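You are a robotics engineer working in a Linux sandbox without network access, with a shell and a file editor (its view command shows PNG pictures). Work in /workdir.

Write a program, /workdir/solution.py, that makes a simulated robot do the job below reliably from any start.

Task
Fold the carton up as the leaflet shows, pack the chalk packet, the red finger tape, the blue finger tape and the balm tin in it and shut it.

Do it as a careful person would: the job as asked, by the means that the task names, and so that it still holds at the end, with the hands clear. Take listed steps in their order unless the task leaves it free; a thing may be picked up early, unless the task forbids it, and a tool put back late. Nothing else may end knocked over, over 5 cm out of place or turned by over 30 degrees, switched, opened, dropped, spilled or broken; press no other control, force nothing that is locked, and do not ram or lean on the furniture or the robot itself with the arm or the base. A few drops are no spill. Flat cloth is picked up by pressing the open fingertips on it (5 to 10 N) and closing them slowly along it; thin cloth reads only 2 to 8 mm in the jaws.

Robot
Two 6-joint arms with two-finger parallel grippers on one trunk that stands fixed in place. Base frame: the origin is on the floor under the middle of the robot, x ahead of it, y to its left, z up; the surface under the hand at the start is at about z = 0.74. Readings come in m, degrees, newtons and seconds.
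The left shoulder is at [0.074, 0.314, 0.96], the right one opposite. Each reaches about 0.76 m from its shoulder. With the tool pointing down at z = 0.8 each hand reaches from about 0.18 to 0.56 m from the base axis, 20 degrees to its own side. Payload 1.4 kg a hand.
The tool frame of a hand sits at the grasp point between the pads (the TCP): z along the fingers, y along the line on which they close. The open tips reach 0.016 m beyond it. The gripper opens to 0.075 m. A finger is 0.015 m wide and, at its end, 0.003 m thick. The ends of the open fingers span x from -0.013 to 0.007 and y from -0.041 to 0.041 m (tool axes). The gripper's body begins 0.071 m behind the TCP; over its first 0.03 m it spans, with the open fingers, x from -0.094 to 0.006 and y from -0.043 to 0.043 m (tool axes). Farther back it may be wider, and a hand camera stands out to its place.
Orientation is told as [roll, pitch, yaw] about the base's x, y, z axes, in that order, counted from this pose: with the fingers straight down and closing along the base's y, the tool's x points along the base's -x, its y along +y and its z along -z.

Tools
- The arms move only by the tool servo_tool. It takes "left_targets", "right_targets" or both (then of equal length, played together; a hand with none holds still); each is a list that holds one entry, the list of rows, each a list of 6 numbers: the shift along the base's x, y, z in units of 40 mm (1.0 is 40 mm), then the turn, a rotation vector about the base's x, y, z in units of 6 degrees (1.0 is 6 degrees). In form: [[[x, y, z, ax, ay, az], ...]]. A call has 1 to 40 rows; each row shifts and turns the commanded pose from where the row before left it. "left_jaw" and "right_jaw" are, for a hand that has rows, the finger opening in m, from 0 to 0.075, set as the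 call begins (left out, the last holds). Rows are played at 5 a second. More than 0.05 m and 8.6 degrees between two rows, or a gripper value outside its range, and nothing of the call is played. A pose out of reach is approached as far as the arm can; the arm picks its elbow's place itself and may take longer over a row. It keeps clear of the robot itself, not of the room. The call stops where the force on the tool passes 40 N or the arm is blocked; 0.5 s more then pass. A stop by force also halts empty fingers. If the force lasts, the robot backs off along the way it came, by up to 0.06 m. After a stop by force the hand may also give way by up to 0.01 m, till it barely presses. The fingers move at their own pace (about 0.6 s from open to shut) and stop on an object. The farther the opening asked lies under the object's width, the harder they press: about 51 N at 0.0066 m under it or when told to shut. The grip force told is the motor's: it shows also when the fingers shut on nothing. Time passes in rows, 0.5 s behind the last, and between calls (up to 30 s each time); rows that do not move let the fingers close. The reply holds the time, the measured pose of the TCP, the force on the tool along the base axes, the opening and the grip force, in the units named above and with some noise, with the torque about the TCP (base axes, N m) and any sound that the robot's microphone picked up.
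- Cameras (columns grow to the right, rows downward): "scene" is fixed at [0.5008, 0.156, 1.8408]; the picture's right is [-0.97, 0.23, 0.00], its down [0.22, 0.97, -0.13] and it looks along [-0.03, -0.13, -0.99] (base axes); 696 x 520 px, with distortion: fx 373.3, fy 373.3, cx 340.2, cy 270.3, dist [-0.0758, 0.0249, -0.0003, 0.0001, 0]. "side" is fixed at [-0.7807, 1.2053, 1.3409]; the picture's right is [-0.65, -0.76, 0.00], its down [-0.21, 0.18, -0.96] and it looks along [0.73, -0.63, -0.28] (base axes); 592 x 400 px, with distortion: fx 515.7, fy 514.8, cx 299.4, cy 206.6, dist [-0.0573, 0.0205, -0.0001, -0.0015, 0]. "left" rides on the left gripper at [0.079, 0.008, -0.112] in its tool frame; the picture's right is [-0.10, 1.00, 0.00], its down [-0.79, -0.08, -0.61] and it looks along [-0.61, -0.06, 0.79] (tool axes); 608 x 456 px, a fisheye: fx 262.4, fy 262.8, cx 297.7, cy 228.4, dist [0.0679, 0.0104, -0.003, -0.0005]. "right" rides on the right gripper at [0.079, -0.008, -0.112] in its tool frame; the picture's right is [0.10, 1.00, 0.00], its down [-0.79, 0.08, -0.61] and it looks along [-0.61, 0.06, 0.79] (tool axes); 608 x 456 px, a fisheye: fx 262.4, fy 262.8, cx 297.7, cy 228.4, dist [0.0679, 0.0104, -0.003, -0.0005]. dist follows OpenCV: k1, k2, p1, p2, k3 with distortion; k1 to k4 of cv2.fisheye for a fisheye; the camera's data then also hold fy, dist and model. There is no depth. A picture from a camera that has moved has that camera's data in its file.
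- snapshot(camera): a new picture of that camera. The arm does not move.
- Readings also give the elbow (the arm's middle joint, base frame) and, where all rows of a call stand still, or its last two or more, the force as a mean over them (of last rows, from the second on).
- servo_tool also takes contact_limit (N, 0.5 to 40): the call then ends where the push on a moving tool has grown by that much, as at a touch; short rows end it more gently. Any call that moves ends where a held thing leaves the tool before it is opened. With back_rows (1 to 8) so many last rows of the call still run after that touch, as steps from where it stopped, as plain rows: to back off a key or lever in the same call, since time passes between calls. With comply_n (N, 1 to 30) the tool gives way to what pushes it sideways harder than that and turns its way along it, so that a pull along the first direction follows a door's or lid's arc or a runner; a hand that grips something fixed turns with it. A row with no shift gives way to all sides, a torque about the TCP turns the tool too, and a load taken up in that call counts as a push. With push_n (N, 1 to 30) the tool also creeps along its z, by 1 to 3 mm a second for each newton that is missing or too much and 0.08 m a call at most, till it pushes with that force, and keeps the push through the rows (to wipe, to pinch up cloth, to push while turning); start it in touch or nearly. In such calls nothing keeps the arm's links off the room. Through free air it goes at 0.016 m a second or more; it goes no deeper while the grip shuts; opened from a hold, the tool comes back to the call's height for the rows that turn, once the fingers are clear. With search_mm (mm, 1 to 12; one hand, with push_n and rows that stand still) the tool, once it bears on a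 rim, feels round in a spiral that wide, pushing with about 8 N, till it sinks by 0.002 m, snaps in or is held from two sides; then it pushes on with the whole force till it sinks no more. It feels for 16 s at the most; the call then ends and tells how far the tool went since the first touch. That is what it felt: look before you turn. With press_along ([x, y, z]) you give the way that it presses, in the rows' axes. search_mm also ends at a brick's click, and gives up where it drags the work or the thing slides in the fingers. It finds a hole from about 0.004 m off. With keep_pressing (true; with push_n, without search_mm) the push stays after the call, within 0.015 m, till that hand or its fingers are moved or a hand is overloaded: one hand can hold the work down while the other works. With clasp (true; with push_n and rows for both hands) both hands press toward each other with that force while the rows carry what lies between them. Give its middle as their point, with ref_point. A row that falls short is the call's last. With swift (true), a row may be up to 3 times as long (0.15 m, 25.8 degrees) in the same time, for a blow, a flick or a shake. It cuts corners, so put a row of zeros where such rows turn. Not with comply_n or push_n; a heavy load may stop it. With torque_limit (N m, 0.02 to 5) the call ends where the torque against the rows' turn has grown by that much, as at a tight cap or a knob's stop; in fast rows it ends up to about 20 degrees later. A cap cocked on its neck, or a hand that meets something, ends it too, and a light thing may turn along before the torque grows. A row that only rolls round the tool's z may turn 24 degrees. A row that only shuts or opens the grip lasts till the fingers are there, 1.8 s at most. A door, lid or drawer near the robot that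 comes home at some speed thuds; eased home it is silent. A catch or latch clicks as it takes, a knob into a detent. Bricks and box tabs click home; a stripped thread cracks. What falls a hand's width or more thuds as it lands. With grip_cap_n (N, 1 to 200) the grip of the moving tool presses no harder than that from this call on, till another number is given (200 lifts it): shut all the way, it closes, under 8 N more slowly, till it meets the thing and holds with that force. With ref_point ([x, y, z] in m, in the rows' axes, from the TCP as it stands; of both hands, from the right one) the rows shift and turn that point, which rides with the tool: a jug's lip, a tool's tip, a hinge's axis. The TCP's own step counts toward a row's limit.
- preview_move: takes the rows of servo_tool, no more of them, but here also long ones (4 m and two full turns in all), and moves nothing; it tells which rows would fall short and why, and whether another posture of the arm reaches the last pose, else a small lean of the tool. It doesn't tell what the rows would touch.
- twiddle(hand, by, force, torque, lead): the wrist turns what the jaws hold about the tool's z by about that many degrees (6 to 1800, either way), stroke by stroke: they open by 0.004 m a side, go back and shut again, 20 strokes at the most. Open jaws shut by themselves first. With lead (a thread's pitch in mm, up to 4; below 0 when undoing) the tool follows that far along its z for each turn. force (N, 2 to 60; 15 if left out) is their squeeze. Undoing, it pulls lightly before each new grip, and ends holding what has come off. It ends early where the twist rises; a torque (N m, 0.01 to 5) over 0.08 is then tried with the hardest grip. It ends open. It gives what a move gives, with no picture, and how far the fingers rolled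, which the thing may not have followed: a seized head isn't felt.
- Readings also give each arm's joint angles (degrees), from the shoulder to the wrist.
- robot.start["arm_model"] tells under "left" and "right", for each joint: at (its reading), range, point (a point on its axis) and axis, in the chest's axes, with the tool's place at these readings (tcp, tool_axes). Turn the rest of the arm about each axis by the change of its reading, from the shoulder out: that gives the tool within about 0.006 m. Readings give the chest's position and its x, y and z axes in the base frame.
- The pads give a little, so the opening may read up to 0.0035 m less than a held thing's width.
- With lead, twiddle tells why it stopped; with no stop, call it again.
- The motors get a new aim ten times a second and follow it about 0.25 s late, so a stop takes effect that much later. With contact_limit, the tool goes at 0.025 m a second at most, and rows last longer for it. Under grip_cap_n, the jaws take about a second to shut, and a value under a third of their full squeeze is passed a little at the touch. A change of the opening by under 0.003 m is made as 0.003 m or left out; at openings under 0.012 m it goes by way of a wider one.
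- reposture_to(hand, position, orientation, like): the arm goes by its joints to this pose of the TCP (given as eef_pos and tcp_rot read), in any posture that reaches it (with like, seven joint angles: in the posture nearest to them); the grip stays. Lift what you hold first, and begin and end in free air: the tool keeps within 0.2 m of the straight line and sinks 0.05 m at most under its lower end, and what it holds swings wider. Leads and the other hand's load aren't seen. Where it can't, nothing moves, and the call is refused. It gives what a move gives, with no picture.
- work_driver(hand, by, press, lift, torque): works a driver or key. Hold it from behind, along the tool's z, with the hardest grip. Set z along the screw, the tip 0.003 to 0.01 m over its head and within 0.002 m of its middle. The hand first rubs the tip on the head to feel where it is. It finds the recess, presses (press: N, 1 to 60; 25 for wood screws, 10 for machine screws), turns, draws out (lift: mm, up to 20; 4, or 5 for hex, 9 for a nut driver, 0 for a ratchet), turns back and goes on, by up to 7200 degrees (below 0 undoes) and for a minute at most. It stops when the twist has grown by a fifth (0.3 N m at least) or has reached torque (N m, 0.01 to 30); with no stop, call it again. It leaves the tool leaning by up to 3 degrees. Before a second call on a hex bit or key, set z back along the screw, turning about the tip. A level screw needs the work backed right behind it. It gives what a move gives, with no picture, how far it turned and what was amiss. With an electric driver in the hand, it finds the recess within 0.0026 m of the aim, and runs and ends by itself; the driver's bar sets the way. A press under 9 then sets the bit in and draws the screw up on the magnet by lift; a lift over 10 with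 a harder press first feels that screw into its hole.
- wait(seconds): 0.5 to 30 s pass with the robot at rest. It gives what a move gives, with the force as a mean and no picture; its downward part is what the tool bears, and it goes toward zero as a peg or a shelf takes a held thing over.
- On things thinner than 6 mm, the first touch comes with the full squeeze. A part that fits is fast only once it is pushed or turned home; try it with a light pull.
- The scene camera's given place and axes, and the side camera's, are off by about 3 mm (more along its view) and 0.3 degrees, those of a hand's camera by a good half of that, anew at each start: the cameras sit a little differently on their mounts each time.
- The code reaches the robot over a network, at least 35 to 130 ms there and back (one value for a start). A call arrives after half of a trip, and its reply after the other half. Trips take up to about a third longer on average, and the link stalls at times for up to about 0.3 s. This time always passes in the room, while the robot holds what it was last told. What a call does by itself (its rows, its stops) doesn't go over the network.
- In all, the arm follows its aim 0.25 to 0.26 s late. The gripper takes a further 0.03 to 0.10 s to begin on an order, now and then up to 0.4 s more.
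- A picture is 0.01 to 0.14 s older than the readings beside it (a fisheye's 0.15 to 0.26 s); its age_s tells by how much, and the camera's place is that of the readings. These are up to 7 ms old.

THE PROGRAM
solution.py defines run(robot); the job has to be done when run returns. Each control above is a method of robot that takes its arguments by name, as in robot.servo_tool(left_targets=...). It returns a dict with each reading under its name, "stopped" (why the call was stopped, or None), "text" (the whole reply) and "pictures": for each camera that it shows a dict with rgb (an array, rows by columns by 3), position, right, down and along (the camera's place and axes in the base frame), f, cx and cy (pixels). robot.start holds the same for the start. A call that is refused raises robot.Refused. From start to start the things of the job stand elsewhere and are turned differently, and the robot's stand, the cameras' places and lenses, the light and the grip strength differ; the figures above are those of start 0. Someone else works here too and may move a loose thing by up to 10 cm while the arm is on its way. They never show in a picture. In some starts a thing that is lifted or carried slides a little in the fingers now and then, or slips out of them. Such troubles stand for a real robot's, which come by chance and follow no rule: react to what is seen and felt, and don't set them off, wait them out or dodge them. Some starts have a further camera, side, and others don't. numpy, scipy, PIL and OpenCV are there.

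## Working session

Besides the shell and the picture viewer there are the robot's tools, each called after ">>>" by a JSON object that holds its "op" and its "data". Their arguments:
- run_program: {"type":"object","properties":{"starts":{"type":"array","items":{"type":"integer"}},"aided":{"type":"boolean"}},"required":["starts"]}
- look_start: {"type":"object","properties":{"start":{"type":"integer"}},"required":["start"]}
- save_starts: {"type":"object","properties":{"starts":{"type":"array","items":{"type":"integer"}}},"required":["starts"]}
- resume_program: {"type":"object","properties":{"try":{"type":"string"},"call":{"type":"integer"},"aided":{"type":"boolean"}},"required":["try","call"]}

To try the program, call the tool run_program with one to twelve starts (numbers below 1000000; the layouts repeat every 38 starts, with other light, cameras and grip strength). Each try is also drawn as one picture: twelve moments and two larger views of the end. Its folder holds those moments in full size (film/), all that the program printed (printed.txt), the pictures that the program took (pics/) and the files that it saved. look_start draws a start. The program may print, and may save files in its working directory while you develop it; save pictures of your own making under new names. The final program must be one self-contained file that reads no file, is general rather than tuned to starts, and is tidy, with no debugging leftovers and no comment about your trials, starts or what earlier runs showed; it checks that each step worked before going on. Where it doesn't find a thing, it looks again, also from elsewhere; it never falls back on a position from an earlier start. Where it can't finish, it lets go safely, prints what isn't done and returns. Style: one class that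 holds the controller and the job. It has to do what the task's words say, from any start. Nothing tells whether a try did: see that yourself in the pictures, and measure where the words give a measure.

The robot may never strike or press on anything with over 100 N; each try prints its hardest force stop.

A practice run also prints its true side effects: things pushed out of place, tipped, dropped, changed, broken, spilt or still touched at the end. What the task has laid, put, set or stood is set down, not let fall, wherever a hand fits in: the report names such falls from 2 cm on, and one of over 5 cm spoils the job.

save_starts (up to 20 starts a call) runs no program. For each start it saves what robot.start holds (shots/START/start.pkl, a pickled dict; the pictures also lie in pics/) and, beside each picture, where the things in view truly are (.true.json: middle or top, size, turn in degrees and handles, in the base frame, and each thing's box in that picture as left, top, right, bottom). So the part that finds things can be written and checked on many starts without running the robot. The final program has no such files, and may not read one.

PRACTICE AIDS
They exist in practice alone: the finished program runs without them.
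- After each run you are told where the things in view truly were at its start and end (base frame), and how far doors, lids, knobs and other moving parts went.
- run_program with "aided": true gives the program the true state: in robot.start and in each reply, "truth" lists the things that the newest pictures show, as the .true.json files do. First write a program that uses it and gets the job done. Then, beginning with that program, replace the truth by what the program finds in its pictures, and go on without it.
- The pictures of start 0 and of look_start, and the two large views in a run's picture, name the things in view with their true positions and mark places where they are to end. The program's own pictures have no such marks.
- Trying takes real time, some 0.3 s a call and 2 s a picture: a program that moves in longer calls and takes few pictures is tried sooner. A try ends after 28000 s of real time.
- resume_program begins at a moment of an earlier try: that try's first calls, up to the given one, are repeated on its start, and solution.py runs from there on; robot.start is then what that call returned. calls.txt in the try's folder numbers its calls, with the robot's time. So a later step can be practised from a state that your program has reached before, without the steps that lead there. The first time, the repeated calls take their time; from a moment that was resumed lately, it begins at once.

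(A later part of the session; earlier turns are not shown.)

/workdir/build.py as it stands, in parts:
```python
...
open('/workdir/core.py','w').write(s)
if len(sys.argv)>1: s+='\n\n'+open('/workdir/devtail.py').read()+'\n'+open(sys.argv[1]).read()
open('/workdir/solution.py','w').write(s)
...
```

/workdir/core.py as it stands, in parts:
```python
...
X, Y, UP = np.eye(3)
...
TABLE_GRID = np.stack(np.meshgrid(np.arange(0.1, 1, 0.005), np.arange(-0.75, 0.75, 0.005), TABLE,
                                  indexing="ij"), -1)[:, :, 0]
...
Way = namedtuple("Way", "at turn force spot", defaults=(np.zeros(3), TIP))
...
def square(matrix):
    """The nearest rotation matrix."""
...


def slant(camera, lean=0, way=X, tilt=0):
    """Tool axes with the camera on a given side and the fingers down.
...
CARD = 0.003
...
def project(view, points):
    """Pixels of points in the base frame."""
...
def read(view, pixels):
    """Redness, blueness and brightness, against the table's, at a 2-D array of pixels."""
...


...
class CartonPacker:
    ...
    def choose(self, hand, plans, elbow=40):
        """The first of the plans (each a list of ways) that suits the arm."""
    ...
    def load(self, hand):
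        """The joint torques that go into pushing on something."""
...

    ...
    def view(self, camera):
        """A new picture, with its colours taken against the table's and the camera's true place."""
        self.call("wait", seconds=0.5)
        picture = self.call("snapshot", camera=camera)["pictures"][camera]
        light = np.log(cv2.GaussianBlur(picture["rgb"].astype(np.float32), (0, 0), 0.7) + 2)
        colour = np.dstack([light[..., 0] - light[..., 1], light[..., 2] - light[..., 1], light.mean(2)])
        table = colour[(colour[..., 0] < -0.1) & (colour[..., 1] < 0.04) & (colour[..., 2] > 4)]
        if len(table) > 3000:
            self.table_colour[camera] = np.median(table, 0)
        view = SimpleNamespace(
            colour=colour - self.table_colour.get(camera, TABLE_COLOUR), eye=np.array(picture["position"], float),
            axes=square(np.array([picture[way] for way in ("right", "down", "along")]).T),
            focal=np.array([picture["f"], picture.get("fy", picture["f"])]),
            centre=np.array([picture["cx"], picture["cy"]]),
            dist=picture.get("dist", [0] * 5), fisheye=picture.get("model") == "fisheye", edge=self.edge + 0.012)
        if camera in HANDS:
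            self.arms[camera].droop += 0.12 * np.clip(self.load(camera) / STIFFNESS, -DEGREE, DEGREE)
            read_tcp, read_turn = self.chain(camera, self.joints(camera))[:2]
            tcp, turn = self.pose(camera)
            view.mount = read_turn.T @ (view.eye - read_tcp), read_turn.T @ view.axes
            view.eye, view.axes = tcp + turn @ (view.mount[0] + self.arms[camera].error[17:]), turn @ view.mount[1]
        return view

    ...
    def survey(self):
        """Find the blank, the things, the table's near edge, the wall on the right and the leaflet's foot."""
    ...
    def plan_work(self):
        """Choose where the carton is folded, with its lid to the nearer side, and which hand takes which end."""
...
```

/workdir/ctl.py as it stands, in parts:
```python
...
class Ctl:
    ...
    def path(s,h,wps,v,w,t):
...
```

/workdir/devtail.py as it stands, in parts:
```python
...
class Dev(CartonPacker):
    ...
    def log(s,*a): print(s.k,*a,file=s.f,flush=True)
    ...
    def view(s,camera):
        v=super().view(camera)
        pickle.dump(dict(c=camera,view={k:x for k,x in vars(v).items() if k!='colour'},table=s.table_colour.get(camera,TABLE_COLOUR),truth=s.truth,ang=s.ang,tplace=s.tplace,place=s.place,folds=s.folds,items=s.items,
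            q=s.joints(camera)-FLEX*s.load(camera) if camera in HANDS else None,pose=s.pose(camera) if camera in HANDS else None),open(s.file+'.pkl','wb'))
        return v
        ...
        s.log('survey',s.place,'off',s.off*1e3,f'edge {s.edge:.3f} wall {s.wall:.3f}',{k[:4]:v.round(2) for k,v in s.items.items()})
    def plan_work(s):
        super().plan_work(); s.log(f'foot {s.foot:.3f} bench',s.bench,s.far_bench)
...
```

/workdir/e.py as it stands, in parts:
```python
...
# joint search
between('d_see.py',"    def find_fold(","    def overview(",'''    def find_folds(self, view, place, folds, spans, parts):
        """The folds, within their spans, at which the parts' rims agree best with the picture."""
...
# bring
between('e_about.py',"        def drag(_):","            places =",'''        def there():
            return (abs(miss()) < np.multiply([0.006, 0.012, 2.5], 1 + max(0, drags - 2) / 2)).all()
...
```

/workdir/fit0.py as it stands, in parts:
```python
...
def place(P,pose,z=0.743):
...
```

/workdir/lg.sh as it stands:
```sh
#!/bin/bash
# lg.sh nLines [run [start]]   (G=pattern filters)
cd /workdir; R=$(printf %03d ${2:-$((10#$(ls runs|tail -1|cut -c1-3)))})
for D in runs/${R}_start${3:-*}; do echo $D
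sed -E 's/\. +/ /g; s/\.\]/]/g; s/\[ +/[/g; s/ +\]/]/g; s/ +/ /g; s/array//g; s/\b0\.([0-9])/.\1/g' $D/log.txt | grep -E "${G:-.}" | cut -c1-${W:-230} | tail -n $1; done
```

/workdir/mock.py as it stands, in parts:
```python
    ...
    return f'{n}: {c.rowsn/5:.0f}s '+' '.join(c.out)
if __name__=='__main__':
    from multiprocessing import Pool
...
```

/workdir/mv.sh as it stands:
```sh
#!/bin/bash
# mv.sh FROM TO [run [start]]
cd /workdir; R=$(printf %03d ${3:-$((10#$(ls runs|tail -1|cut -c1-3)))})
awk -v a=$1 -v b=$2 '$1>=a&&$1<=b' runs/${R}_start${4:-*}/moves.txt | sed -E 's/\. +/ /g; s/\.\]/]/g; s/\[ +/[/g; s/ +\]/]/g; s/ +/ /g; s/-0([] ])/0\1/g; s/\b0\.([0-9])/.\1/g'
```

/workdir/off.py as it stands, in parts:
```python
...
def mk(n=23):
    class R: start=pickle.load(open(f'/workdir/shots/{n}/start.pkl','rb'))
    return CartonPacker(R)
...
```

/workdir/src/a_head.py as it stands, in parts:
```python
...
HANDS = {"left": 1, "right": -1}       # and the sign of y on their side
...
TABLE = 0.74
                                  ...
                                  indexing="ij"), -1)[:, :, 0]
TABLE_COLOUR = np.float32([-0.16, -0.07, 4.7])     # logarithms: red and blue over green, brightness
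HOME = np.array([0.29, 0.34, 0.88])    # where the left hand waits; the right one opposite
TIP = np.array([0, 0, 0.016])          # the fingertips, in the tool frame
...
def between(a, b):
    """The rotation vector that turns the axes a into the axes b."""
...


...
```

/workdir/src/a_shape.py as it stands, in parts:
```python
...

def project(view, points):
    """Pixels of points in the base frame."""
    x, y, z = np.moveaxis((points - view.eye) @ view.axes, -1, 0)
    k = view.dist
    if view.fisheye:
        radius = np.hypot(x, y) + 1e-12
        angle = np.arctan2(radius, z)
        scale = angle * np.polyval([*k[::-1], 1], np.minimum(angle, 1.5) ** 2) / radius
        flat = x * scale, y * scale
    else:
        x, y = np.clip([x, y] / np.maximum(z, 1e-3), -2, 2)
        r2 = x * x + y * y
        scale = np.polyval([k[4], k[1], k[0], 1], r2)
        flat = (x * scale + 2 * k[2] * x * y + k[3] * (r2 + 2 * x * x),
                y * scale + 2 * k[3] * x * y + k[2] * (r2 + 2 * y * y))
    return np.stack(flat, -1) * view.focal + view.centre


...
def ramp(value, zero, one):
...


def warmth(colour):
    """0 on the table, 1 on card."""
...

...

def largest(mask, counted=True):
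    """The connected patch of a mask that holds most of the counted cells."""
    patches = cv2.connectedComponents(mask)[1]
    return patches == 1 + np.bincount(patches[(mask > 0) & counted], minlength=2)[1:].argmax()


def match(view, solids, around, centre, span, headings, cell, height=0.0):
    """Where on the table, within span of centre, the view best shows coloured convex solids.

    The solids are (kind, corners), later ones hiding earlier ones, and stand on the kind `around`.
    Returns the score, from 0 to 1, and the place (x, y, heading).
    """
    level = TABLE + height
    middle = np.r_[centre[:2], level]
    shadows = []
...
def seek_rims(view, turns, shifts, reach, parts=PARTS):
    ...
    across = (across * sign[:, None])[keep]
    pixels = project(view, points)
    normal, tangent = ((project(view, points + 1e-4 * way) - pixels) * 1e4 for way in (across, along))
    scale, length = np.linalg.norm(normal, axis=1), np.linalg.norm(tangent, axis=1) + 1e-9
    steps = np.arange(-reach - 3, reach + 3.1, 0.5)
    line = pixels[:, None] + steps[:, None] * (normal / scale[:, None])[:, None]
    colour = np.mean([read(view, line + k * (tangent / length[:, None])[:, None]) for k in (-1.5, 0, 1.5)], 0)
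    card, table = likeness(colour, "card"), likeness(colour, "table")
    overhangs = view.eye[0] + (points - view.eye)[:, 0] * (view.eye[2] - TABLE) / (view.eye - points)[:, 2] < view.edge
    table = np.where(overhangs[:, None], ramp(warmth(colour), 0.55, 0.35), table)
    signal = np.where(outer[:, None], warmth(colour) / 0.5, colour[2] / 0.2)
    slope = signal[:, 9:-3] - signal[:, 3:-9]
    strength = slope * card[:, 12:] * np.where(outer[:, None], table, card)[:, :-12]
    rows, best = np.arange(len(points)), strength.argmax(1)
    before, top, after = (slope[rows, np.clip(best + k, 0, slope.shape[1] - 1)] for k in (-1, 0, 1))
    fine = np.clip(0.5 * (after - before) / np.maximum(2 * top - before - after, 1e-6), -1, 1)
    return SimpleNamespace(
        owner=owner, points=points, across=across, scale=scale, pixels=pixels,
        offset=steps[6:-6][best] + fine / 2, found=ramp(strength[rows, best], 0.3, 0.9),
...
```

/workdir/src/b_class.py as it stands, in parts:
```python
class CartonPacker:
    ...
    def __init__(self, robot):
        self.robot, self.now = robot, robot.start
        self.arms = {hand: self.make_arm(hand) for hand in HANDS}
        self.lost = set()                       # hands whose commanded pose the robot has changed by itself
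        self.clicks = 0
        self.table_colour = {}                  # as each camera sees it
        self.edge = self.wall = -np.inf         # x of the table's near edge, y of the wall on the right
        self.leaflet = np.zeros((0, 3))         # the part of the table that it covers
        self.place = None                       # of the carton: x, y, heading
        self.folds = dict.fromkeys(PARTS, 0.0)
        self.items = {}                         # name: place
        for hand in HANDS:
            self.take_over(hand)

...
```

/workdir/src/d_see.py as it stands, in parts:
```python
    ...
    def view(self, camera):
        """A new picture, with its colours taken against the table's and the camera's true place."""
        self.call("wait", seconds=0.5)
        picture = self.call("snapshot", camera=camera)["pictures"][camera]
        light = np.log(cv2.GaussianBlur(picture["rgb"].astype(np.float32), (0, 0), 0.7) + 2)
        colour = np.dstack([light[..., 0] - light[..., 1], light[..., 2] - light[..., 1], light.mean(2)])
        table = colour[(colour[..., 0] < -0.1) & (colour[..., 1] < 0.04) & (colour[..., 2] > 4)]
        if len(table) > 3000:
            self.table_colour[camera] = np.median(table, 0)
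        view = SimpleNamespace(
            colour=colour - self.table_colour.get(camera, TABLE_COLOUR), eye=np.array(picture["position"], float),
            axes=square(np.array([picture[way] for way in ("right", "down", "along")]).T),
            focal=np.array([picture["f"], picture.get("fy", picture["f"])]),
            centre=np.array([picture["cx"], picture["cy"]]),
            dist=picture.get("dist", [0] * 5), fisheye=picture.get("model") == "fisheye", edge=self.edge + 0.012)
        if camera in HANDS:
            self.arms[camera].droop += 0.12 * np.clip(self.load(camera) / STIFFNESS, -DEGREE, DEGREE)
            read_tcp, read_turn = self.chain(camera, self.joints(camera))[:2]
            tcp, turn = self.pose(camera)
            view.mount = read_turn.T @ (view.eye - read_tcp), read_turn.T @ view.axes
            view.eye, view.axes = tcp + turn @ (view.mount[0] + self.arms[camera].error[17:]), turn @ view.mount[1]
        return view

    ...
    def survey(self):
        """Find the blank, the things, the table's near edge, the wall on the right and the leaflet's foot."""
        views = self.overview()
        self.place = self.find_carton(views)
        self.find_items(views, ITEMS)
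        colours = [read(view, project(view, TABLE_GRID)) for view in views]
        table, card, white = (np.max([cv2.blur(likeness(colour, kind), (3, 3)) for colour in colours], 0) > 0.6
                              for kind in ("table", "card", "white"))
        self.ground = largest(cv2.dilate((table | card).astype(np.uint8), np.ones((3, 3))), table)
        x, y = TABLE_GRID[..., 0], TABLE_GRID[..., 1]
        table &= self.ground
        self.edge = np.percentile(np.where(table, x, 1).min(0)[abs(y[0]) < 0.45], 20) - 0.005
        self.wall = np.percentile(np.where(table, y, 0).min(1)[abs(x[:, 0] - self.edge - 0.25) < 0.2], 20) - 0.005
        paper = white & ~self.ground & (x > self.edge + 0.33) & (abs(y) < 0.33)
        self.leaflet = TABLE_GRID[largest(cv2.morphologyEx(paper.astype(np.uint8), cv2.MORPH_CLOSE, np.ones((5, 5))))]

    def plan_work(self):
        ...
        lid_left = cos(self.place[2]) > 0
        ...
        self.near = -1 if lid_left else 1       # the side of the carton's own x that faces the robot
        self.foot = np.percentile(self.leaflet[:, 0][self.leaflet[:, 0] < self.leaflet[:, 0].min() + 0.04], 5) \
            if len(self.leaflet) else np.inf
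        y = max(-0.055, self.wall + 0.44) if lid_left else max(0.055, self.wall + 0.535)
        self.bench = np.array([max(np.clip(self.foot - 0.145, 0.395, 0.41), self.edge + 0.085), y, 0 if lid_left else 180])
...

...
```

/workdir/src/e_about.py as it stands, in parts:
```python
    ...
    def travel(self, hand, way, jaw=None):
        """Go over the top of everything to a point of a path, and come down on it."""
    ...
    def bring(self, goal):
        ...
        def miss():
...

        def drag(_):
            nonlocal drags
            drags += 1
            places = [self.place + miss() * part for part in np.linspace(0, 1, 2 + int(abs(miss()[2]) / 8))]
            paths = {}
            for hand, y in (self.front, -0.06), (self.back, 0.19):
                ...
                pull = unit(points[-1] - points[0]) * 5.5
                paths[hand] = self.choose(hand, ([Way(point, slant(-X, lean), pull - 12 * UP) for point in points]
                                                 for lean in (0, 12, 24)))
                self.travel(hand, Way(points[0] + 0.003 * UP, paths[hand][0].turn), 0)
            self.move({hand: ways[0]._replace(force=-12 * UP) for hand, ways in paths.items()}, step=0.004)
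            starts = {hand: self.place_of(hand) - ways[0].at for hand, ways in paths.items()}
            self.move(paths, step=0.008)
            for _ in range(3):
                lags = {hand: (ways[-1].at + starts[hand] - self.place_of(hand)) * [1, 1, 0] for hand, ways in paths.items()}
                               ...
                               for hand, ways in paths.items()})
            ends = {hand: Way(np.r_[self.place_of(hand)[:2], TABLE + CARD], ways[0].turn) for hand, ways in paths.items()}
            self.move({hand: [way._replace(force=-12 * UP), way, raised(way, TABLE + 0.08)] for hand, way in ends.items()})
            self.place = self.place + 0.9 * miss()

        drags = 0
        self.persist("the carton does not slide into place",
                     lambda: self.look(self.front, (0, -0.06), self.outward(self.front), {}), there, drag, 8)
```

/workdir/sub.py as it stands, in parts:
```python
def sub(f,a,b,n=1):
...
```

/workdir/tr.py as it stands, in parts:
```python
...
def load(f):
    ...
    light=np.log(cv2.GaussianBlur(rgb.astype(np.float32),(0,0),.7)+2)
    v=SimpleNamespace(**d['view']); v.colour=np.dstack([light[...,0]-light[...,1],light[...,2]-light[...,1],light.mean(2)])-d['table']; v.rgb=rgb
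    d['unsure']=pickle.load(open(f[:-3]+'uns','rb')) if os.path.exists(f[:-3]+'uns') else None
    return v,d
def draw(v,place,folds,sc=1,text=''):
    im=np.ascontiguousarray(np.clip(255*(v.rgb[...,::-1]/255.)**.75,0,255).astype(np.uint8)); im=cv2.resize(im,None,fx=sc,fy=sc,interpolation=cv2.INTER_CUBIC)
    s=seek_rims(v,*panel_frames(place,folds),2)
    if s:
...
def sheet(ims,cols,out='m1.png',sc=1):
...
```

```bash
cd /workdir && cat off.py && cat > sv.py <<'E'
# survey regression over saved starts
import sys,pickle,json
from off import *
class S(CartonPacker):
    def __init__(s,n):
        class R: start=pickle.load(open(f'/workdir/shots/{n}/start.pkl','rb'))
        super().__init__(R)
    def call(s,c,**a): return s.robot.start if c=='snapshot' else dict(text='')
    def overview(s): s.v=s.view('scene'); return [s.v]
def one(n):
    s=S(n)
    try: s.survey(); s.plan_work()
    except Exception as x: return n,repr(x),None
    L=s.leaflet
    im=np.clip(cv2.remap(s.robot.start['pictures']['scene']['rgb'][...,::-1].copy(),project(s.v,TABLE_GRID).astype(np.float32),None,cv2.INTER_LINEAR),0,255)
    m=np.zeros(im.shape[:2],np.uint8); m[np.round((L[:,0]-.1)/.005).astype(int),np.round((L[:,1]+.75)/.005).astype(int)]=1
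    cv2.drawContours(im,cv2.findContours(m,cv2.RETR_EXTERNAL,cv2.CHAIN_APPROX_NONE)[0],-1,(0,0,255),1)
    im[int((s.edge-.1)/.005+1)]=(0,255,255); im[:,int((s.wall+.75)/.005)]=(255,0,0); cv2.putText(im,str(n),(3,16),0,.55,(0,255,255),1)
    return n,f'e{s.edge*100:.0f} w{-s.wall*100:.0f} f{s.foot*100:.0f} i{len(s.items)}',im
if __name__=='__main__':
    import os
    from multiprocessing import Pool
    from tr import sheet
    N=[int(a) for a in sys.argv[1:]] or sorted(map(int,os.listdir('shots')),key=lambda n:(n%38,n))
    with Pool() as p: R=p.map(one,N)
    for l in range(38):
        r=[f'{n}:{t}' for n,t,_ in R if n%38==l]
        if r: print(' | '.join(r))
    if len(N)<=20: sheet([i for _,_,i in R if i is not None],4)
E
export OMP_NUM_THREADS=1; nproc; time python3 sv.py
```

```text
import pickle,sys
sys.path.insert(0,'/workdir')
from core import *
np.set_printoptions(precision=3,suppress=True,linewidth=200)
def mk(n=23):
    class R: start=pickle.load(open(f'/workdir/shots/{n}/start.pkl','rb'))
    return CartonPacker(R)
def feas(c,h,ways):
    q=c.posture(h,ways[0]); m=99; el=0; px=9
    for w in ways:
        if q is None: return None
        q=c.solve(h,w.at-w.turn@w.spot,w.turn,q)
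        if q is None: return None
        L=c.arms[h].limits; m=min(m,np.degrees(np.minimum(q-L[:,0],L[:,1]-q))[[0,1,3,4,5]].min()); el=max(el,np.degrees(q[2]))
        p,R=c.chain(h,q)[:2]; px=min(px,*[(p+R@v)[0] for v in([-.044,.075,-.09],[-.044,-.075,-.09],[.1,0,-.12])])
    return round(m),round(el),round(px,2)
def feas(c,h,ways):
    q=c.posture(h,ways[0]); m=99; el=999; px=9
    for w in ways:
        if q is None: return None
        q=c.solve(h,w.at-w.turn@w.spot,w.turn,q)
        if q is None: return None
        L=c.arms[h].limits; m=min(m,np.degrees(np.minimum(q-L[:,0],L[:,1]-q))[[0,1,3,4,5]].min()); el=min(el,np.degrees(q[2]))
        p,R=c.chain(h,q)[:2]; px=min(px,*[(p+R@v)[0] for v in([-.044,.075,-.09],[-.044,-.075,-.09],[.1,0,-.12])])
    return f'{m:.0f},{el:.0f},{px:.2f}'
1
0:e24 w51 f60 i4 | 38:e25 w41 f59 i2
1:e19 w54 f61 i3 | 39:e20 w54 f62 i2
2:e25 w55 f67 i4 | 40:e25 w54 f67 i4
3:e30 w50 f66 i4 | 41:e30 w50 f63 i3
4:e44 w55 f77 i3 | 42:e39 w54 f72 i2 | 80:e19 w49 f52 i4 | 118:e15 w56 f54 i3 | 156:e15 w55 f50 i4 | 194:Fault('the carton is not to be seen')
5:e31 w55 f72 i4 | 43:e30 w55 f72 i4
6:e21 w50 f61 i2 | 44:e21 w49 f60 i2
7:e25 w50 f65 i4 | 45:e25 w50 f65 i4
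8:e30 w60 f71 i4 | 46:e30 w59 f71 i4
9:e12 w55 f54 i4 | 47:e14 w55 f78 i4 | 85:e18 w51 f55 i3 | 123:e18 w44 f55 i3 | 161:e35 w0 f69 i3 | 199:e15 w54 f78 i4
10:e20 w55 f53 i2 | 48:e21 w54 f61 i4
11:e36 w55 f75 i4 | 49:e36 w55 f76 i4 | 87:e35 w55 f75 i4 | 125:e35 w55 f74 i4
12:e30 w60 f72 i4 | 50:e29 w59 f72 i4
13:e30 w60 f68 i4 | 51:e30 w60 f69 i4
14:e30 w44 f69 i2 | 52:e30 w45 f68 i4
15:e30 w60 f69 i4 | 53:e30 w60 f69 i4
16:e25 w55 f67 i4 | 54:e26 w55 f67 i3
17:e21 w49 f62 i2 | 55:e20 w49 f61 i4
18:e25 w49 f66 i2 | 56:e25 w50 f67 i2
19:e35 w50 f76 i4 | 57:e35 w49 f76 i4 | 95:e36 w50 f77 i3 | 133:e35 w50 f76 i4
20:e31 w45 f67 i4 | 58:e30 w45 f63 i4 | 96:e30 w45 f67 i3
21:e20 w55 f60 i4 | 59:e20 w55 f59 i4
22:e24 w55 f64 i4 | 60:Fault('the carton is not to be seen')
23:e19 w49 f61 i4 | 61:e21 w50 f61 i4
24:e19 w52 f59 i4 | 62:e20 w50 f59 i4
25:e12 w54 f52 i4 | 63:e29 w55 f63 i4 | 101:e18 w54 f52 i4 | 139:e31 w55 f65 i2 | 177:e17 w55 f51 i4 | 215:e12 w55 f52 i4
26:e24 w49 f68 i3 | 64:e25 w49 f68 i3
27:e20 w54 f61 i4 | 65:e20 w33 f53 i4
28:e25 w55 f67 i3 | 66:e25 w55 f68 i3
29:e29 w55 f69 i4 | 67:e28 w55 f69 i3
30:e25 w55 f67 i3 | 68:e24 w55 f66 i4
31:e30 w54 f70 i4 | 69:e31 w54 f71 i3
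32:e30 w54 f70 i4 | 70:e30 w55 f70 i3
33:e29 w54 f67 i4 | 71:e30 w55 f68 i4
34:e36 w56 f77 i4 | 72:e35 w55 f77 i3 | 110:e35 w54 f76 i4 | 148:e35 w54 f76 i4
35:e20 w49 f59 i4 | 73:e20 w50 f60 i4
36:e30 w55 f68 i2 | 74:e29 w55 f67 i4 | 112:e30 w54 f68 i4
37:e35 w59 f75 i3 | 75:e35 w60 f75 i4 | 113:e35 w60 f75 i3 | 151:e35 w60 f75 i4
real	0m22.511s
user	0m40.953s
sys	0m0.718s
```

```bash
cd /workdir && export OMP_NUM_THREADS=1; python3 sv.py 4 42 80 47 85 123 161 199 63 139 10 65 38 58 41 24 >/dev/null; python3 -c "
import cv2,numpy as np
ims=[cv2.resize(cv2.imread(f'/workdir/shots/{n}/pics/000_scene.png'),(400,299),interpolation=cv2.INTER_AREA) for n in (194,60,161)]
a=cv2.imread('m1.png'); b=np.hstack(ims); print(a.shape,b.shape); cv2.imwrite('m1.png',np.vstack([a,b]))"
```

```text
(720, 1200, 3) (299, 1200, 3)
```

View /workdir/m1.png

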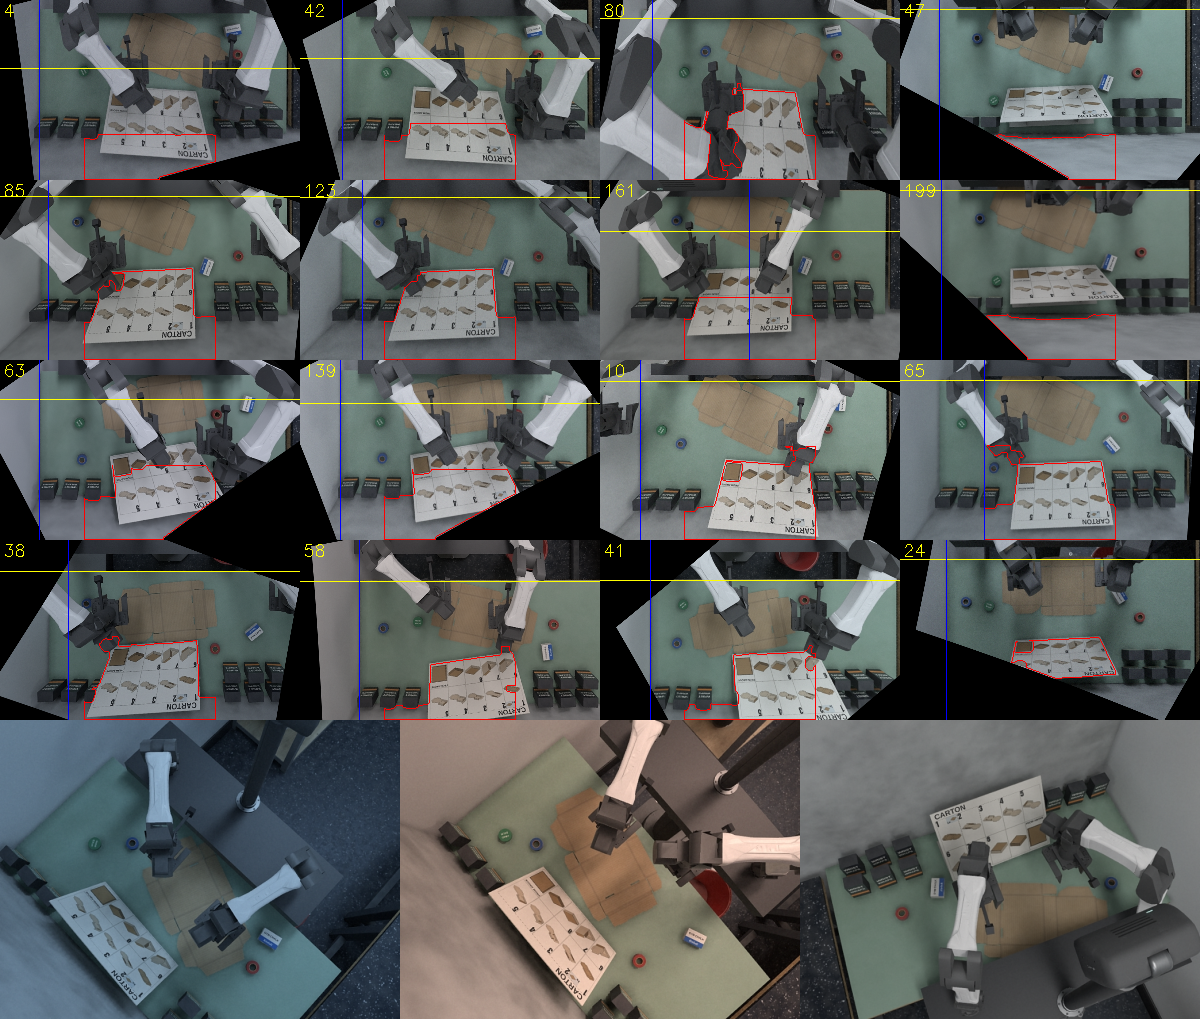

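```bash
cd /workdir && cat sub.py && cat > tc.py <<'E'
import os
from off import *
def colour(rgb):
    light=np.log(cv2.GaussianBlur(rgb.astype(np.float32),(0,0),.7)+2)
    return np.dstack([light[...,0]-light[...,1],light[...,2]-light[...,1],light.mean(2)])
out={c:[] for c in('scene','left','right')}
N=sorted(map(int,os.listdir('shots')))
for n in N:
    st=pickle.load(open(f'shots/{n}/start.pkl','rb'))
    for cam in out:
        p=st['pictures'][cam]
        v=SimpleNamespace(colour=colour(p['rgb']),eye=np.array(p['position'],float),axes=square(np.array([p[w] for w in("right","down","along")]).T),focal=np.array([p['f'],p.get('fy',p['f'])]),centre=np.array([p['cx'],p['cy']]),dist=p.get('dist',[0]*5),fisheye=p.get('model')=='fisheye')
        c=read(v,project(v,TABLE_GRID[45:90,60:260])).reshape(3,-1).T
        c=c[c[:,2]>np.percentile(c[:,2],90)-1.2]; g=-c[:,0]-c[:,1]
        t=np.median(c[g>=np.percentile(g,85)],0); t0=t.copy()
        A=v.colour.reshape(-1,3)
        for _ in range(3):
            m=(abs(A-t)<[.05,.05,.8]).all(1); t=np.median(A[m],0)
        card=A[((A-t)[:,0]-(A-t)[:,1]>.25)&((A-t)[:,1]<-.02)&((A-t)[:,2]>-.7)]-t
        out[cam].append(np.r_[t,m.mean(),abs(t-t0)[:2].max(),np.median(card,0) if len(card)>2000 else [np.nan]*3])
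for cam,o in out.items():
    o=np.array(o); print(cam); print(np.nanpercentile(o,[0,3,50,97,100],axis=0).round(2))
    print('  odd',[(N[i],o[i].round(2).tolist()) for i in np.argsort(-abs(o[:,0]-o[:,1]+.09))[:3]])
E
python3 tc.py
```

```text
def sub(f,a,b,n=1):
    f='/workdir/src/'+f if not f.startswith('/') else f
    s=open(f).read(); assert s.count(a)>=1,(f,a); assert n==0 or s.count(a)==1,('many',a); open(f,'w').write(s.replace(a,b))
def between(f,a,b,new):
    f='/workdir/src/'+f if not f.startswith('/') else f
    s=open(f).read(); i=s.index(a); j=s.index(b,i+1) if b else len(s); open(f,'w').write(s[:i]+new+s[j:])
scene
[[-0.36 -0.19  4.48  0.09  0.    0.25 -0.12 -0.23]
 [-0.24 -0.12  4.51  0.13  0.    0.26 -0.11 -0.15]
 [-0.18 -0.07  4.66  0.2   0.01  0.28 -0.1  -0.02]
 [-0.12 -0.02  4.89  0.3   0.02  0.29 -0.1   0.05]
 [ 0.02  0.07  4.91  0.31  0.02  0.29 -0.1   0.06]]
  odd [(194, [-0.36, 0.07, 4.51, 0.2, 0.02, 0.29, -0.11, -0.07]), (60, [0.02, -0.19, 4.82, 0.22, 0.01, 0.28, -0.12, -0.23]), (133, [-0.25, -0.03, 4.86, 0.19, 0.0, 0.27, -0.1, 0.01])]
left
[[-0.29 -0.14  4.49  0.12  0.    0.25 -0.11 -0.18]
 [-0.22 -0.11  4.59  0.13  0.01  0.25 -0.11 -0.12]
 [-0.17 -0.07  4.82  0.22  0.01  0.27 -0.1  -0.04]
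 [-0.12 -0.02  5.03  0.3   0.02  0.29 -0.1   0.02]
 [-0.05  0.    5.05  0.32  0.02  0.29 -0.09  0.03]]
  odd [(27, [-0.29, -0.01, 4.65, 0.26, 0.02, 0.28, -0.11, -0.04]), (11, [-0.05, -0.14, 5.01, 0.18, 0.0, 0.25, -0.1, -0.06]), (24, [-0.24, -0.03, 4.8, 0.26, 0.02, 0.28, -0.1, 0.02])]
right
[[-0.27 -0.12  4.45  0.08  0.    0.25 -0.11 -0.13]
 [-0.22 -0.12  4.49  0.11  0.    0.26 -0.11 -0.11]
 [-0.17 -0.07  4.75  0.19  0.01  0.27 -0.1  -0.  ]
 [-0.13 -0.01  4.98  0.28  0.01  0.29 -0.1   0.06]
 [-0.1  -0.    5.06  0.3   0.02  0.3  -0.09  0.11]]
  odd [(71, [-0.27, -0.0, 4.82, 0.13, 0.01, 0.27, -0.1, -0.05]), (23, [-0.2, -0.0, 4.54, 0.19, 0.01, 0.29, -0.1, 0.02]), (38, [-0.22, -0.03, 4.7, 0.25, 0.01, 0.28, -0.1, -0.0])]
```

```bash
cd /workdir && cat > ed.py <<'E'
from sub import *
sub('a_head.py','TABLE_COLOUR = np.float32([-0.16, -0.07, 4.7])     # logarithms: red and blue over green, brightness\n','')
sub('a_shape.py','''def project(view, points):''','''def develop(picture):
    """A view: the camera's data, and the logarithms of red over green, blue over green, and brightness."""
    light = np.log(cv2.GaussianBlur(picture["rgb"].astype(np.float32), (0, 0), 0.7) + 2)
    return SimpleNamespace(
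        colour=np.dstack([light[..., 0] - light[..., 1], light[..., 2] - light[..., 1], light.mean(2)]),
        eye=np.array(picture["position"], float),
        axes=square(np.array([picture[way] for way in ("right", "down", "along")]).T),
        focal=np.array([picture["f"], picture.get("fy", picture["f"])]), centre=np.array([picture["cx"], picture["cy"]]),
        dist=picture.get("dist", [0] * 5), fisheye=picture.get("model") == "fisheye")


def table_colour(view):
    """Whatever a camera's cast, the table is the greenest surface ahead of the robot."""
    colours = read(view, project(view, TABLE_GRID[45:90, 60:260])).reshape(3, -1).T
    colours = colours[colours[:, 2] > np.percentile(colours[:, 2], 90) - 1.2]
    green = -colours[:, :2].sum(1)
    return np.median(colours[green >= np.percentile(green, 85)], 0)


def project(view, points):''')
between('d_see.py','        picture = self.call("snapshot"','        if camera in HANDS:','''        view = develop(self.call("snapshot", camera=camera)["pictures"][camera])
        view.colour -= self.table_colour[camera]
        table = view.colour[(abs(view.colour) < [0.06, 0.06, 0.8]).all(2)]
        view.colour -= np.median(table, 0) if len(table) > 3000 else 0
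        view.bare = self.edge + 0.012, self.foot - 0.005
''')
sub('b_class.py','''        self.table_colour = {}                  # as each camera sees it
        self.edge = self.wall = -np.inf         # x of the table's near edge, y of the wall on the right
        self.leaflet = np.zeros((0, 3))         # the part of the table that it covers
''','''        self.table_colour = {camera: table_colour(develop(robot.start["pictures"][camera])) for camera in ("scene", *HANDS)}
        self.edge = self.wall = -np.inf         # x of the table's near edge, y of the wall on the right
        self.leaflet = np.zeros((0, 3))         # the part of the table that it covers
        self.foot = np.inf                      # the least x of that part
''')
between('a_shape.py','    overhangs = view.eye[0]','    signal =','''    behind = view.eye[0] + (points - view.eye)[:, 0] * (view.eye[2] - TABLE) / (view.eye - points)[:, 2]
    on_table = (view.bare[0] < behind) & (behind < view.bare[1])
    table = np.where(on_table[:, None], table, ramp(warmth(colour), 0.55, 0.35))
''')
between('a_shape.py','def largest(','def match(','''def patches(mask, width, depth):
    """Those connected patches of a mask on the table's grid that hold a block of this size, in cells."""
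    mask = mask.astype(np.uint8)
    labels = cv2.connectedComponents(mask)[1]
    return np.isin(labels, labels[cv2.erode(mask, np.ones((depth, width)), borderValue=0) > 0])


''')
between('d_see.py','        self.ground = largest(','    def plan_work','''        self.ground = patches(cv2.dilate((table | card).astype(np.uint8), np.ones((3, 3))), 19, 19)
        x, y = TABLE_GRID[..., 0], TABLE_GRID[..., 1]
        table = patches(table & self.ground, 7, 7)
        self.edge = np.percentile(np.where(table, x, 1).min(0)[abs(y[0]) < 0.45], 20) - 0.005
        self.wall = np.percentile(np.where(table, y, 0).min(1)[abs(x[:, 0] - self.edge - 0.22) < 0.2], 15) - 0.005
        paper = white & ~self.ground & (x > self.place[0] + 0.14) & (abs(y) < 0.33)
        self.leaflet = TABLE_GRID[patches(cv2.morphologyEx(paper.astype(np.uint8), cv2.MORPH_CLOSE, np.ones((7, 7))), 40, 5)]
        ahead = self.leaflet[:, 0]
        self.foot = np.percentile(ahead[ahead < ahead.min() + 0.04], 5) if len(ahead) else np.inf

''')
between('d_see.py','        self.foot = np.percentile(self.leaflet','        y = max(-0.055','')
sub('/workdir/devtail.py',"table=s.table_colour.get(camera,TABLE_COLOUR),","table=s.table_colour[camera],seed=1,")
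sub('/workdir/tr.py',"v.rgb=rgb\n","""v.rgb=rgb
    if 'seed' in d or os.environ.get('NEW'):
        t=v.colour[(abs(v.colour)<[.06,.06,.8]).all(2)]; v.colour=v.colour-(np.median(t,0) if len(t)>3000 else 0)
    v.colour=v.colour.astype(np.float32)
    if not hasattr(v,'bare'): v.bare=getattr(v,'edge',0),9
""")
E
python3 ed.py; cat build.py; python3 build.py; export OMP_NUM_THREADS=1; python3 sv.py
```

```text
# python3 build.py [experiment file]  -> solution.py (with dev tail when an experiment is given)
import sys,glob
s=''
for f in sorted(glob.glob('/workdir/src/*.py')):
    t=open(f).read().strip('\n')
    s+=('' if not s else '\n\n' if t.startswith('    ') else '\n\n\n')+t
s+='\n'
open('/workdir/core.py','w').write(s)
if len(sys.argv)>1: s+='\n\n'+open('/workdir/devtail.py').read()+'\n'+open(sys.argv[1]).read()
open('/workdir/solution.py','w').write(s)
compile(s,'solution.py','exec')
0:e25 w51 f60 i4 | 38:e25 w51 f60 i2
1:e19 w54 f61 i3 | 39:e20 w54 f62 i2
2:e25 w55 f67 i4 | 40:e25 w54 f67 i4
3:e30 w50 f66 i4 | 41:e30 w50 f66 i3
4:e16 w55 f46 i3 | 42:e18 w54 f47 i2 | 80:e19 w50 f49 i4 | 118:e15 w56 f54 i3 | 156:e15 w55 f47 i4 | 194:e14 w55 f54 i4
5:e31 w55 f72 i4 | 43:e30 w55 f72 i4
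6:e21 w50 f61 i2 | 44:e21 w49 f60 i2
7:e25 w50 f65 i4 | 45:e25 w50 f65 i4
8:e30 w60 f71 i4 | 46:e30 w59 f71 i4
9:e15 w55 f54 i4 | 47:e15 w55 f54 i4 | 85:e18 w55 f55 i3 | 123:e18 w54 f55 i3 | 161:e18 w56 f44 i3 | 199:e15 w54 f54 i4
10:e20 w55 f53 i2 | 48:e21 w54 f61 i4
11:e36 w55 f75 i4 | 49:e41 w55 f76 i4 | 87:e35 w55 f75 i4 | 125:e35 w55 f74 i4
12:e30 w60 f72 i4 | 50:e29 w59 f72 i4
13:e30 w60 f68 i4 | 51:e30 w60 f69 i4
14:e30 w44 f69 i2 | 52:e30 w45 f68 i4
15:e30 w60 f69 i4 | 53:e30 w60 f69 i4
16:e25 w55 f67 i4 | 54:e26 w55 f67 i3
17:e21 w49 f62 i2 | 55:e20 w49 f61 i4
18:e25 w49 f66 i2 | 56:e25 w50 f67 i2
19:e35 w50 f76 i4 | 57:e35 w49 f76 i4 | 95:e36 w50 f77 i3 | 133:e35 w50 f76 i4
20:e31 w45 f68 i4 | 58:e30 w45 f62 i4 | 96:e30 w45 f67 i3
21:e20 w55 f60 i4 | 59:e20 w55 f59 i4
22:e24 w55 f64 i4 | 60:e25 w55 f65 i4
23:e19 w49 f61 i4 | 61:e21 w50 f61 i4
24:e19 w52 f59 i4 | 62:e20 w50 f60 i4
25:e15 w54 f52 i4 | 63:e17 w55 f46 i4 | 101:e18 w54 f46 i4 | 139:e17 w55 f46 i2 | 177:e17 w55 f46 i4 | 215:e15 w55 f52 i4
26:e24 w49 f68 i3 | 64:e25 w48 f68 i3
27:e20 w54 f61 i4 | 65:e20 w56 f49 i4
28:e25 w55 f67 i3 | 66:e25 w55 f67 i3
29:e29 w55 f69 i4 | 67:e28 w55 f69 i3
30:e25 w55 f67 i3 | 68:e24 w55 f66 i4
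31:e31 w54 f70 i4 | 69:e31 w54 f71 i3
32:e30 w54 f70 i4 | 70:e30 w55 f70 i3
33:e29 w54 f67 i4 | 71:e30 w55 f68 i4
34:e36 w56 f77 i4 | 72:e35 w55 f77 i3 | 110:e35 w54 f76 i4 | 148:e35 w54 f77 i4
35:e20 w49 f59 i4 | 73:e20 w50 f60 i4
36:e30 w55 f68 i2 | 74:e29 w55 f68 i4 | 112:e30 w54 f68 i4
37:e35 w59 f75 i3 | 75:e35 w60 f75 i4 | 113:e35 w60 f75 i3 | 151:e35 w60 f75 i4
```

```bash
cd /workdir && cat > ed.py <<'E'
from sub import *
sub('d_see.py','np.percentile(np.where(table, x, 1).min(0)[abs(y[0]) < 0.45], 20)','np.percentile(np.where(table, x, 1).min(0)[abs(y[0]) < 0.55], 12)')
sub('e_about.py','''            drags += 1
            places = [self.place + miss() * part for part in np.linspace(0, 1, 2 + int(abs(miss()[2]) / 8))]
''','''            shift = miss() * 0.6 ** (attempt - drags)       # a shorter drag after one that could not be made
            places = [self.place + shift * part for part in np.linspace(0, 1, 2 + int(abs(shift[2]) / 8))]
''')
sub('e_about.py','def drag(_):','def drag(attempt):')
sub('e_about.py','''                paths[hand] = self.choose(hand, ([Way(point, slant(-X, lean), pull - 12 * UP) for point in points]
                                                 for lean in (0, 12, 24)))
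                self.travel(hand, Way(points[0] + 0.003 * UP, paths[hand][0].turn), 0)
''','''                paths[hand] = self.choose(hand, (
                    [Way(point, slant(-X, lean), pull - 12 * UP) for point, lean in zip(points, np.linspace(*leans, len(points)))]
                    for leans in sorted(product((0, 12, 24), repeat=2), key=sum)))
            drags += 1
            for hand, ways in paths.items():
                self.travel(hand, Way(ways[0].at + 0.003 * UP, ways[0].turn), 0)
''')
sub('e_about.py',"TABLE + CARD], ways[0].turn) for hand","TABLE + CARD], ways[-1].turn) for hand")
sub('e_about.py',"self.place = self.place + 0.9 * miss()","self.place = self.place + 0.9 * shift")
sub('e_about.py',"there, drag, 8)","there, drag, 10)")
E
python3 ed.py; python3 build.py; cat > sv2.py <<'E'
# survey regression on the real overview pictures of runs
from tr import *
class S(CartonPacker):
    def __init__(s,d):
        n=int(d.split('start')[1]); n=n if os.path.exists(f'shots/{n}') else n%38
        class R: start=pickle.load(open(f'/workdir/shots/{n}/start.pkl','rb'))
        super().__init__(R); s.d=d
    def overview(s):
        V=[load(f)[0] for f in sorted(glob.glob(s.d+'/p00*sc.pkl'))[:2]]
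        for v in V:
            t=table_colour(v); v.colour=v.colour-t; v.colour-=np.median(v.colour[(abs(v.colour)<[.06,.06,.8]).all(2)],0); v.bare=-9,9
        return V
for d in sorted(glob.glob('runs/'+sys.argv[1])):
    if len(glob.glob(d+'/p000*sc.pkl'))<2: continue
    s=S(d); s.survey(); print(d[5:],f'e{s.edge*100:.1f} w{-s.wall*100:.1f} f{s.foot*100:.1f} i{len(s.items)}',end=' | ')
E
export OMP_NUM_THREADS=1; python3 sv2.py "0[78]*"; python3 sv.py 49 4 42 80 9 11 25 63 | tr '\n' ' '
```

```text
070_start23 e19.0 w49.0 f60.2 i4 | 070_start4 e16.0 w55.5 f53.5 i3 | 078_start0 e24.0 w51.0 f60.0 i4 | 078_start12 e30.0 w60.5 f72.0 i4 | 078_start19 e35.0 w50.5 f76.0 i4 | 078_start4 e16.0 w55.5 f53.5 i3 | 079_start38 e25.0 w51.0 f61.0 i4 | 079_start42 e17.0 w54.5 f54.0 i2 | 079_start43 e30.0 w55.5 f71.5 i4 | 079_start50 e29.0 w60.0 f71.5 i4 | 079_start57 e35.0 w49.0 f75.5 i4 | 080_start38 e25.0 w51.0 f61.0 i4 | 080_start42 e17.0 w54.5 f54.0 i2 | 080_start43 e30.0 w55.5 f71.5 i4 | 080_start57 e35.0 w49.0 f75.5 i4 | 081_start42 e17.0 w54.5 f54.0 i2 | 081_start43 e30.0 w55.5 f71.5 i4 | 081_start47 e9.5 w55.5 f53.5 i4 | 081_start49 e35.5 w55.0 f75.5 i4 | 081_start57 e35.0 w49.0 f75.5 i4 | 081_start58 e30.0 w45.5 f67.0 i4 | 4:e16 w55 f46 i3 | 42:e18 w54 f47 i2 | 80:e19 w50 f49 i4 9:e15 w55 f54 i4 49:e39 w55 f76 i4 | 11:e36 w55 f75 i4 25:e15 w54 f52 i4 | 63:e17 w55 f46 i4 
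```

```bash
cd /workdir && ./lg.sh 200 81 57 | awk '$1>=823 && $1<=1010'; ./mv.sh 885 915 81 57
```

```text
823 le [.437 .056] 178.7 q=234,.81 e=[.9 -1.1 -.3] rs=93 lbe=81/89
823 #### fold_front t=845 real=704
828 le [.436 .056] 178.7 q=257,.59 e=[-.4 -1.2 -.3]
828 > start_fold left .0 11.0
857 le [.434 .055] 178.5 q=269,.56 e=[-1.7 -1.5 -.5] iw=14/7
865 > lift_front
880 le [.435 .055] 178.6 q=224,.61 e=[-1.4 -2.2 -.4] fw=45/46 wt=0/8 iw=19/10 rs=90/85
880 > roll_front
911 !! STOP stopped in row 4 (left hand): the force on the tool passed its limit at 40 N (the readings are from after the stop); the commanded pose is now the measured one
911 !! FAULT Fault('stopped in row 4 (left hand): the force on the tool passed its limit at 40 N (the readings are from after the stop); the commanded pose is now the measured one') [('act_or_slide', 1026), ('act', 1287), ('f', 17
927 le [.439 .056] 178.4 q=276,.65 e=[.8 2.5 .4] fw=57/52 wt=0/54 iw=75/20
933 > roll_front
953 !! STOP stopped in row 5 (left hand): the held thing left the tool; the commanded pose is now the measured one
959 !! STOP stopped in row 5 (left hand): the held thing left the tool; the commanded pose is now the measured one
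974 le [.44 .055] 178.5 q=208,.58 e=[1.7 1.4 .5] fw=51/52 wt=67/53 iw=46/62
974 > roll_front
1008 le [.439 .057] 178.4 q=229,.56 e=[1 2.7 .4] fw=14/16 wt=69/53 iw=47/62
1008 > lift_front
886 l [0 -160 122] err [.5 -.2 1.8] dr [0 -1 0] F [0 0 0] w 45.1 g .0
888 l [-1 -152 69] err [.8 1.5 1] dr [0 0 0] F [-1 -1 -1] w 45.1 g .1
890 l [0 -78 70] err [-.3 -.5 .2] dr [-1 0 0] F [0 -4 -2] w 44.8 g .0
892 l [-1 -70 68] err [1 -2.8 .4] dr [0 0 0] F [0 -7 -7] w 44.8 g .1
894 l [-1 -62 60] err [1 -4.7 -4.1] dr [0 0 0] F [-1 -4 -10] w 45.1 g .9
896 l [-2 -62 57] err [1.4 -4 -2.3] dr [-1 -1 0] F [0 1 -13] w 45.5 g 3.2
898 l [-2 -67 52] err [2.1 1.9 -4.1] dr [0 0 0] F [0 0 -14] w 26.9 g 2.9
900 l [-2 -67 52] err [2.4 7.6 8.4] dr [0 0 0] F [0 -3 -19] w 26.6 g 1.6
902 l [-2 -66 53] err [2.4 8.3 16.6] dr [0 0 1] F [0 -3 -21] w 26.6 g .8
904 l [-3 -66 52] err [2.9 8.7 26.3] dr [0 0 1] F [0 -4 -25] w 26.2 g .0
906 l [-2 -77 51] err [1.6 -1.5 30.5] dr [-3 0 0] F [0 -1 -21] w 19.6 g 23.5
908 l [-1 -77 51] err [1.4 -.9 34.6] dr [-2 0 0] F [1 -1 -22] w 18.2 g 54.2
909 l [-2 -78 50] err [1.5 -.6 34.4] dr [-2 0 0] F [1 -1 -21] w 17.1 g 47.6
910 l [-2 -82 50] err [2 4 33.8] dr [-1 0 0] F [0 -1 -21] w 29.7 g .0
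913 l [2 -75 3] err [-.2 -.2 .7] dr [0 0 0] F [0 0 0] w 74.9 g .0
```

```bash
cd /workdir && for r in 80:38 80:42 80:43 81:42 81:43 81:58 81:57; do R=${r%:*}; S=${r#*:}; K=$(grep -m1 "> roll_front" runs/0${R}_start$S/log.txt | cut -d' ' -f1); echo "== $r"; grep -B1 -m1 "> roll_front" runs/0${R}_start$S/log.txt | head -1 | sed -E 's/.*\] //'; python3 - <<E
import pickle,glob
f=sorted(glob.glob('runs/0${R}_start$S/p%04d*.pkl'%$K))[0]; d=pickle.load(open(f,'rb'))
print({''.join(w[0] for w in k.split()):(round(v),round(d['folds'].get(k,0))) for k,v in d['ang'].items() if 'side' in k or 'front' in k}, d['place'].round(3))
E
./mv.sh $((K+9)) $((K+26)) $R $S | sed -E 's/dr \[[^]]*\] //; s/ g .*//' | awk '{printf "%s %s %s e%s,%s F%s,%s w%s | ", $4,$5,"",$8,$9,$12,$13,$15}' | tr -d '[]'; echo; done
```

```text
== 80:38
fw=46/46 wt=0/6 iw=16/10 rs=95/89
{'rs': (89, 94), 'rfe': (91, 92), 'fw': (46, 0), 'lfe': (92, 91), 'ls': (89, 91)} [4.11000e-01 5.20000e-02 1.78527e+02]
-78 71  e-1.3,.3 F-4,-2 w44.9 | -67 67  e-5.6,-.5 F-6,-7 w44.9 | -60 57  e-7.1,-6.7 F-2,-8 w45.2 | -63 45  e-2.6,-13.6 F3,-9 w45.6 | -63 43  e-1.2,-13 F2,-10 w26.1 | -58 39  e-1.2,-5.3 F1,-11 w26.1 | 
== 80:42
fw=50/45 wt=0/11 iw=19/12
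{'ls': (92, 90), 'fw': (45, 0), 'rfe': (89, 79), 'lfe': (88, 92), 'rs': (85, 88)} [ 3.95000e-01 -5.60000e-02  3.59064e+02]
-74 72  e4.5,1.6 F2,1 w44.7 | -65 67  e7.1,-.7 F5,-5 w44.8 | -59 58  e7.7,-5.5 F2,-8 w44.9 | -62 47  e3.6,-11.7 F-4,-9 w45.4 | -61 46  e3.3,-10.4 F-3,-8 w26.9 | -56 37  e3.1,-7.2 F-2,-10 w26.7 | 
== 80:43
fw=46/46 wt=0/11 iw=23/13 rs=90/83 rbe=87/94
{'rs': (83, 91), 'rfe': (85, 86), 'fw': (46, 0), 'lfe': (90, 88), 'ls': (89, 91)} [4.10000e-01 5.80000e-02 1.79769e+02]
-74 74  e-4.7,3.6 F-3,0 w44.7 | -63 68  e-9.2,.1 F-5,-5 w44.7 | -58 60  e-9.2,-3.6 F-3,-9 w45.1 | -62 45  e-3.9,-13.7 F3,-10 w45.4 | -63 43  e-1.9,-13.4 F2,-9 w26.9 | -57 38  e-1.8,-5.8 F1,-11 w26.9 | 
== 81:42
fw=48/46 wt=0/9 iw=22/15 ls=98/92 lbe=78/84
{'ls': (92, 98), 'fw': (46, 0), 'rfe': (88, 77), 'lfe': (88, 90), 'rs': (84, 87)} [ 4.05000e-01 -5.40000e-02  3.60319e+02]
-74 73  e5,3.2 F2,0 w44.8 | -65 68  e7.6,.4 F5,-6 w44.9 | -59 60  e8.4,-4.1 F2,-7 w45.1 | -63 45  e2.5,-14.2 F-4,-8 w45.5 | -63 43  e1.7,-12.9 F-3,-9 w26.9 | -57 33  e2.1,-11.3 F-3,-8 w26.9 | -59 16  e-1.1,-20 F-3,-3 w27.4 | -56 6  e1.1,-20.1 F-3,-4 w27.4 | 
== 81:43
fw=44/46 wt=0/5 iw=20/11 rs=89/83 rbe=80/86
{'rs': (83, 91), 'rfe': (89, 91), 'fw': (46, 0), 'lfe': (90, 88), 'ls': (89, 90)} [4.09000e-01 5.70000e-02 1.80519e+02]
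-78 72  e-1.2,1.2 F-4,-1 w44.7 | -69 68  e-3.7,-.1 F-7,-6 w44.7 | -61 59  e-6.1,-4.7 F-3,-9 w45.1 | -65 46  e-1.1,-12.5 F2,-10 w45.6 | -64 45  e-1,-11.1 F2,-11 w26.0 | -59 41  e-.3,-2.8 F0,-13 w26.0 | -58 24  e-.2,-12.3 F1,-9 w25.8 | -58 9  e.5,-17 F2,-6 w25.8 | -74 8  e-3.7,-12.3 F2,-4 w17.7 | 
== 81:58
fw=47/46 wt=0/8 iw=26/18
{'ls': (92, 90), 'lfe': (90, 89), 'fw': (46, 0), 'rfe': (90, 89), 'rs': (89, 90)} [ 4.05000e-01 -1.10000e-02  3.57681e+02]
-73 73  e5.8,3.1 F2,1 w44.4 | -64 68  e8.5,.6 F5,-5 w44.4 | -57 59  e9.6,-5.1 F2,-8 w44.9 | -62 48  e3.2,-11 F-3,-9 w45.1 | -62 44  e2.2,-12.3 F-3,-9 w26.6 | -57 30  e1.3,-13.8 F-3,-7 w26.6 | -57 15  e1.2,-21.1 F-3,-5 w26.6 | -55 7  e2.7,-19.1 F-2,-5 w26.4 | -72 4  e6.4,-16 F-2,-3 w18.5 | 
== 81:57
fw=45/46 wt=0/8 iw=19/10 rs=90/85
{'rs': (85, 90), 'rfe': (89, 89), 'fw': (46, 0), 'ls': (86, 88), 'lfe': (89, 88)} [4.34000e-01 5.50000e-02 1.78544e+02]
-78 70  e-.5,.2 F-4,-2 w44.8 | -70 68  e-2.8,.4 F-7,-7 w44.8 | -62 60  e-4.7,-4.1 F-4,-10 w45.1 | -62 57  e-4,-2.3 F1,-13 w45.5 | -67 52  e1.9,-4.1 F0,-14 w26.9 | -67 52  e7.6,8.4 F-3,-19 w26.6 | -66 53  e8.3,16.6 F-3,-21 w26.6 | -66 52  e8.7,26.3 F-4,-25 w26.2 | -77 51  e-1.5,30.5 F-1,-21 w19.6 | 
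```

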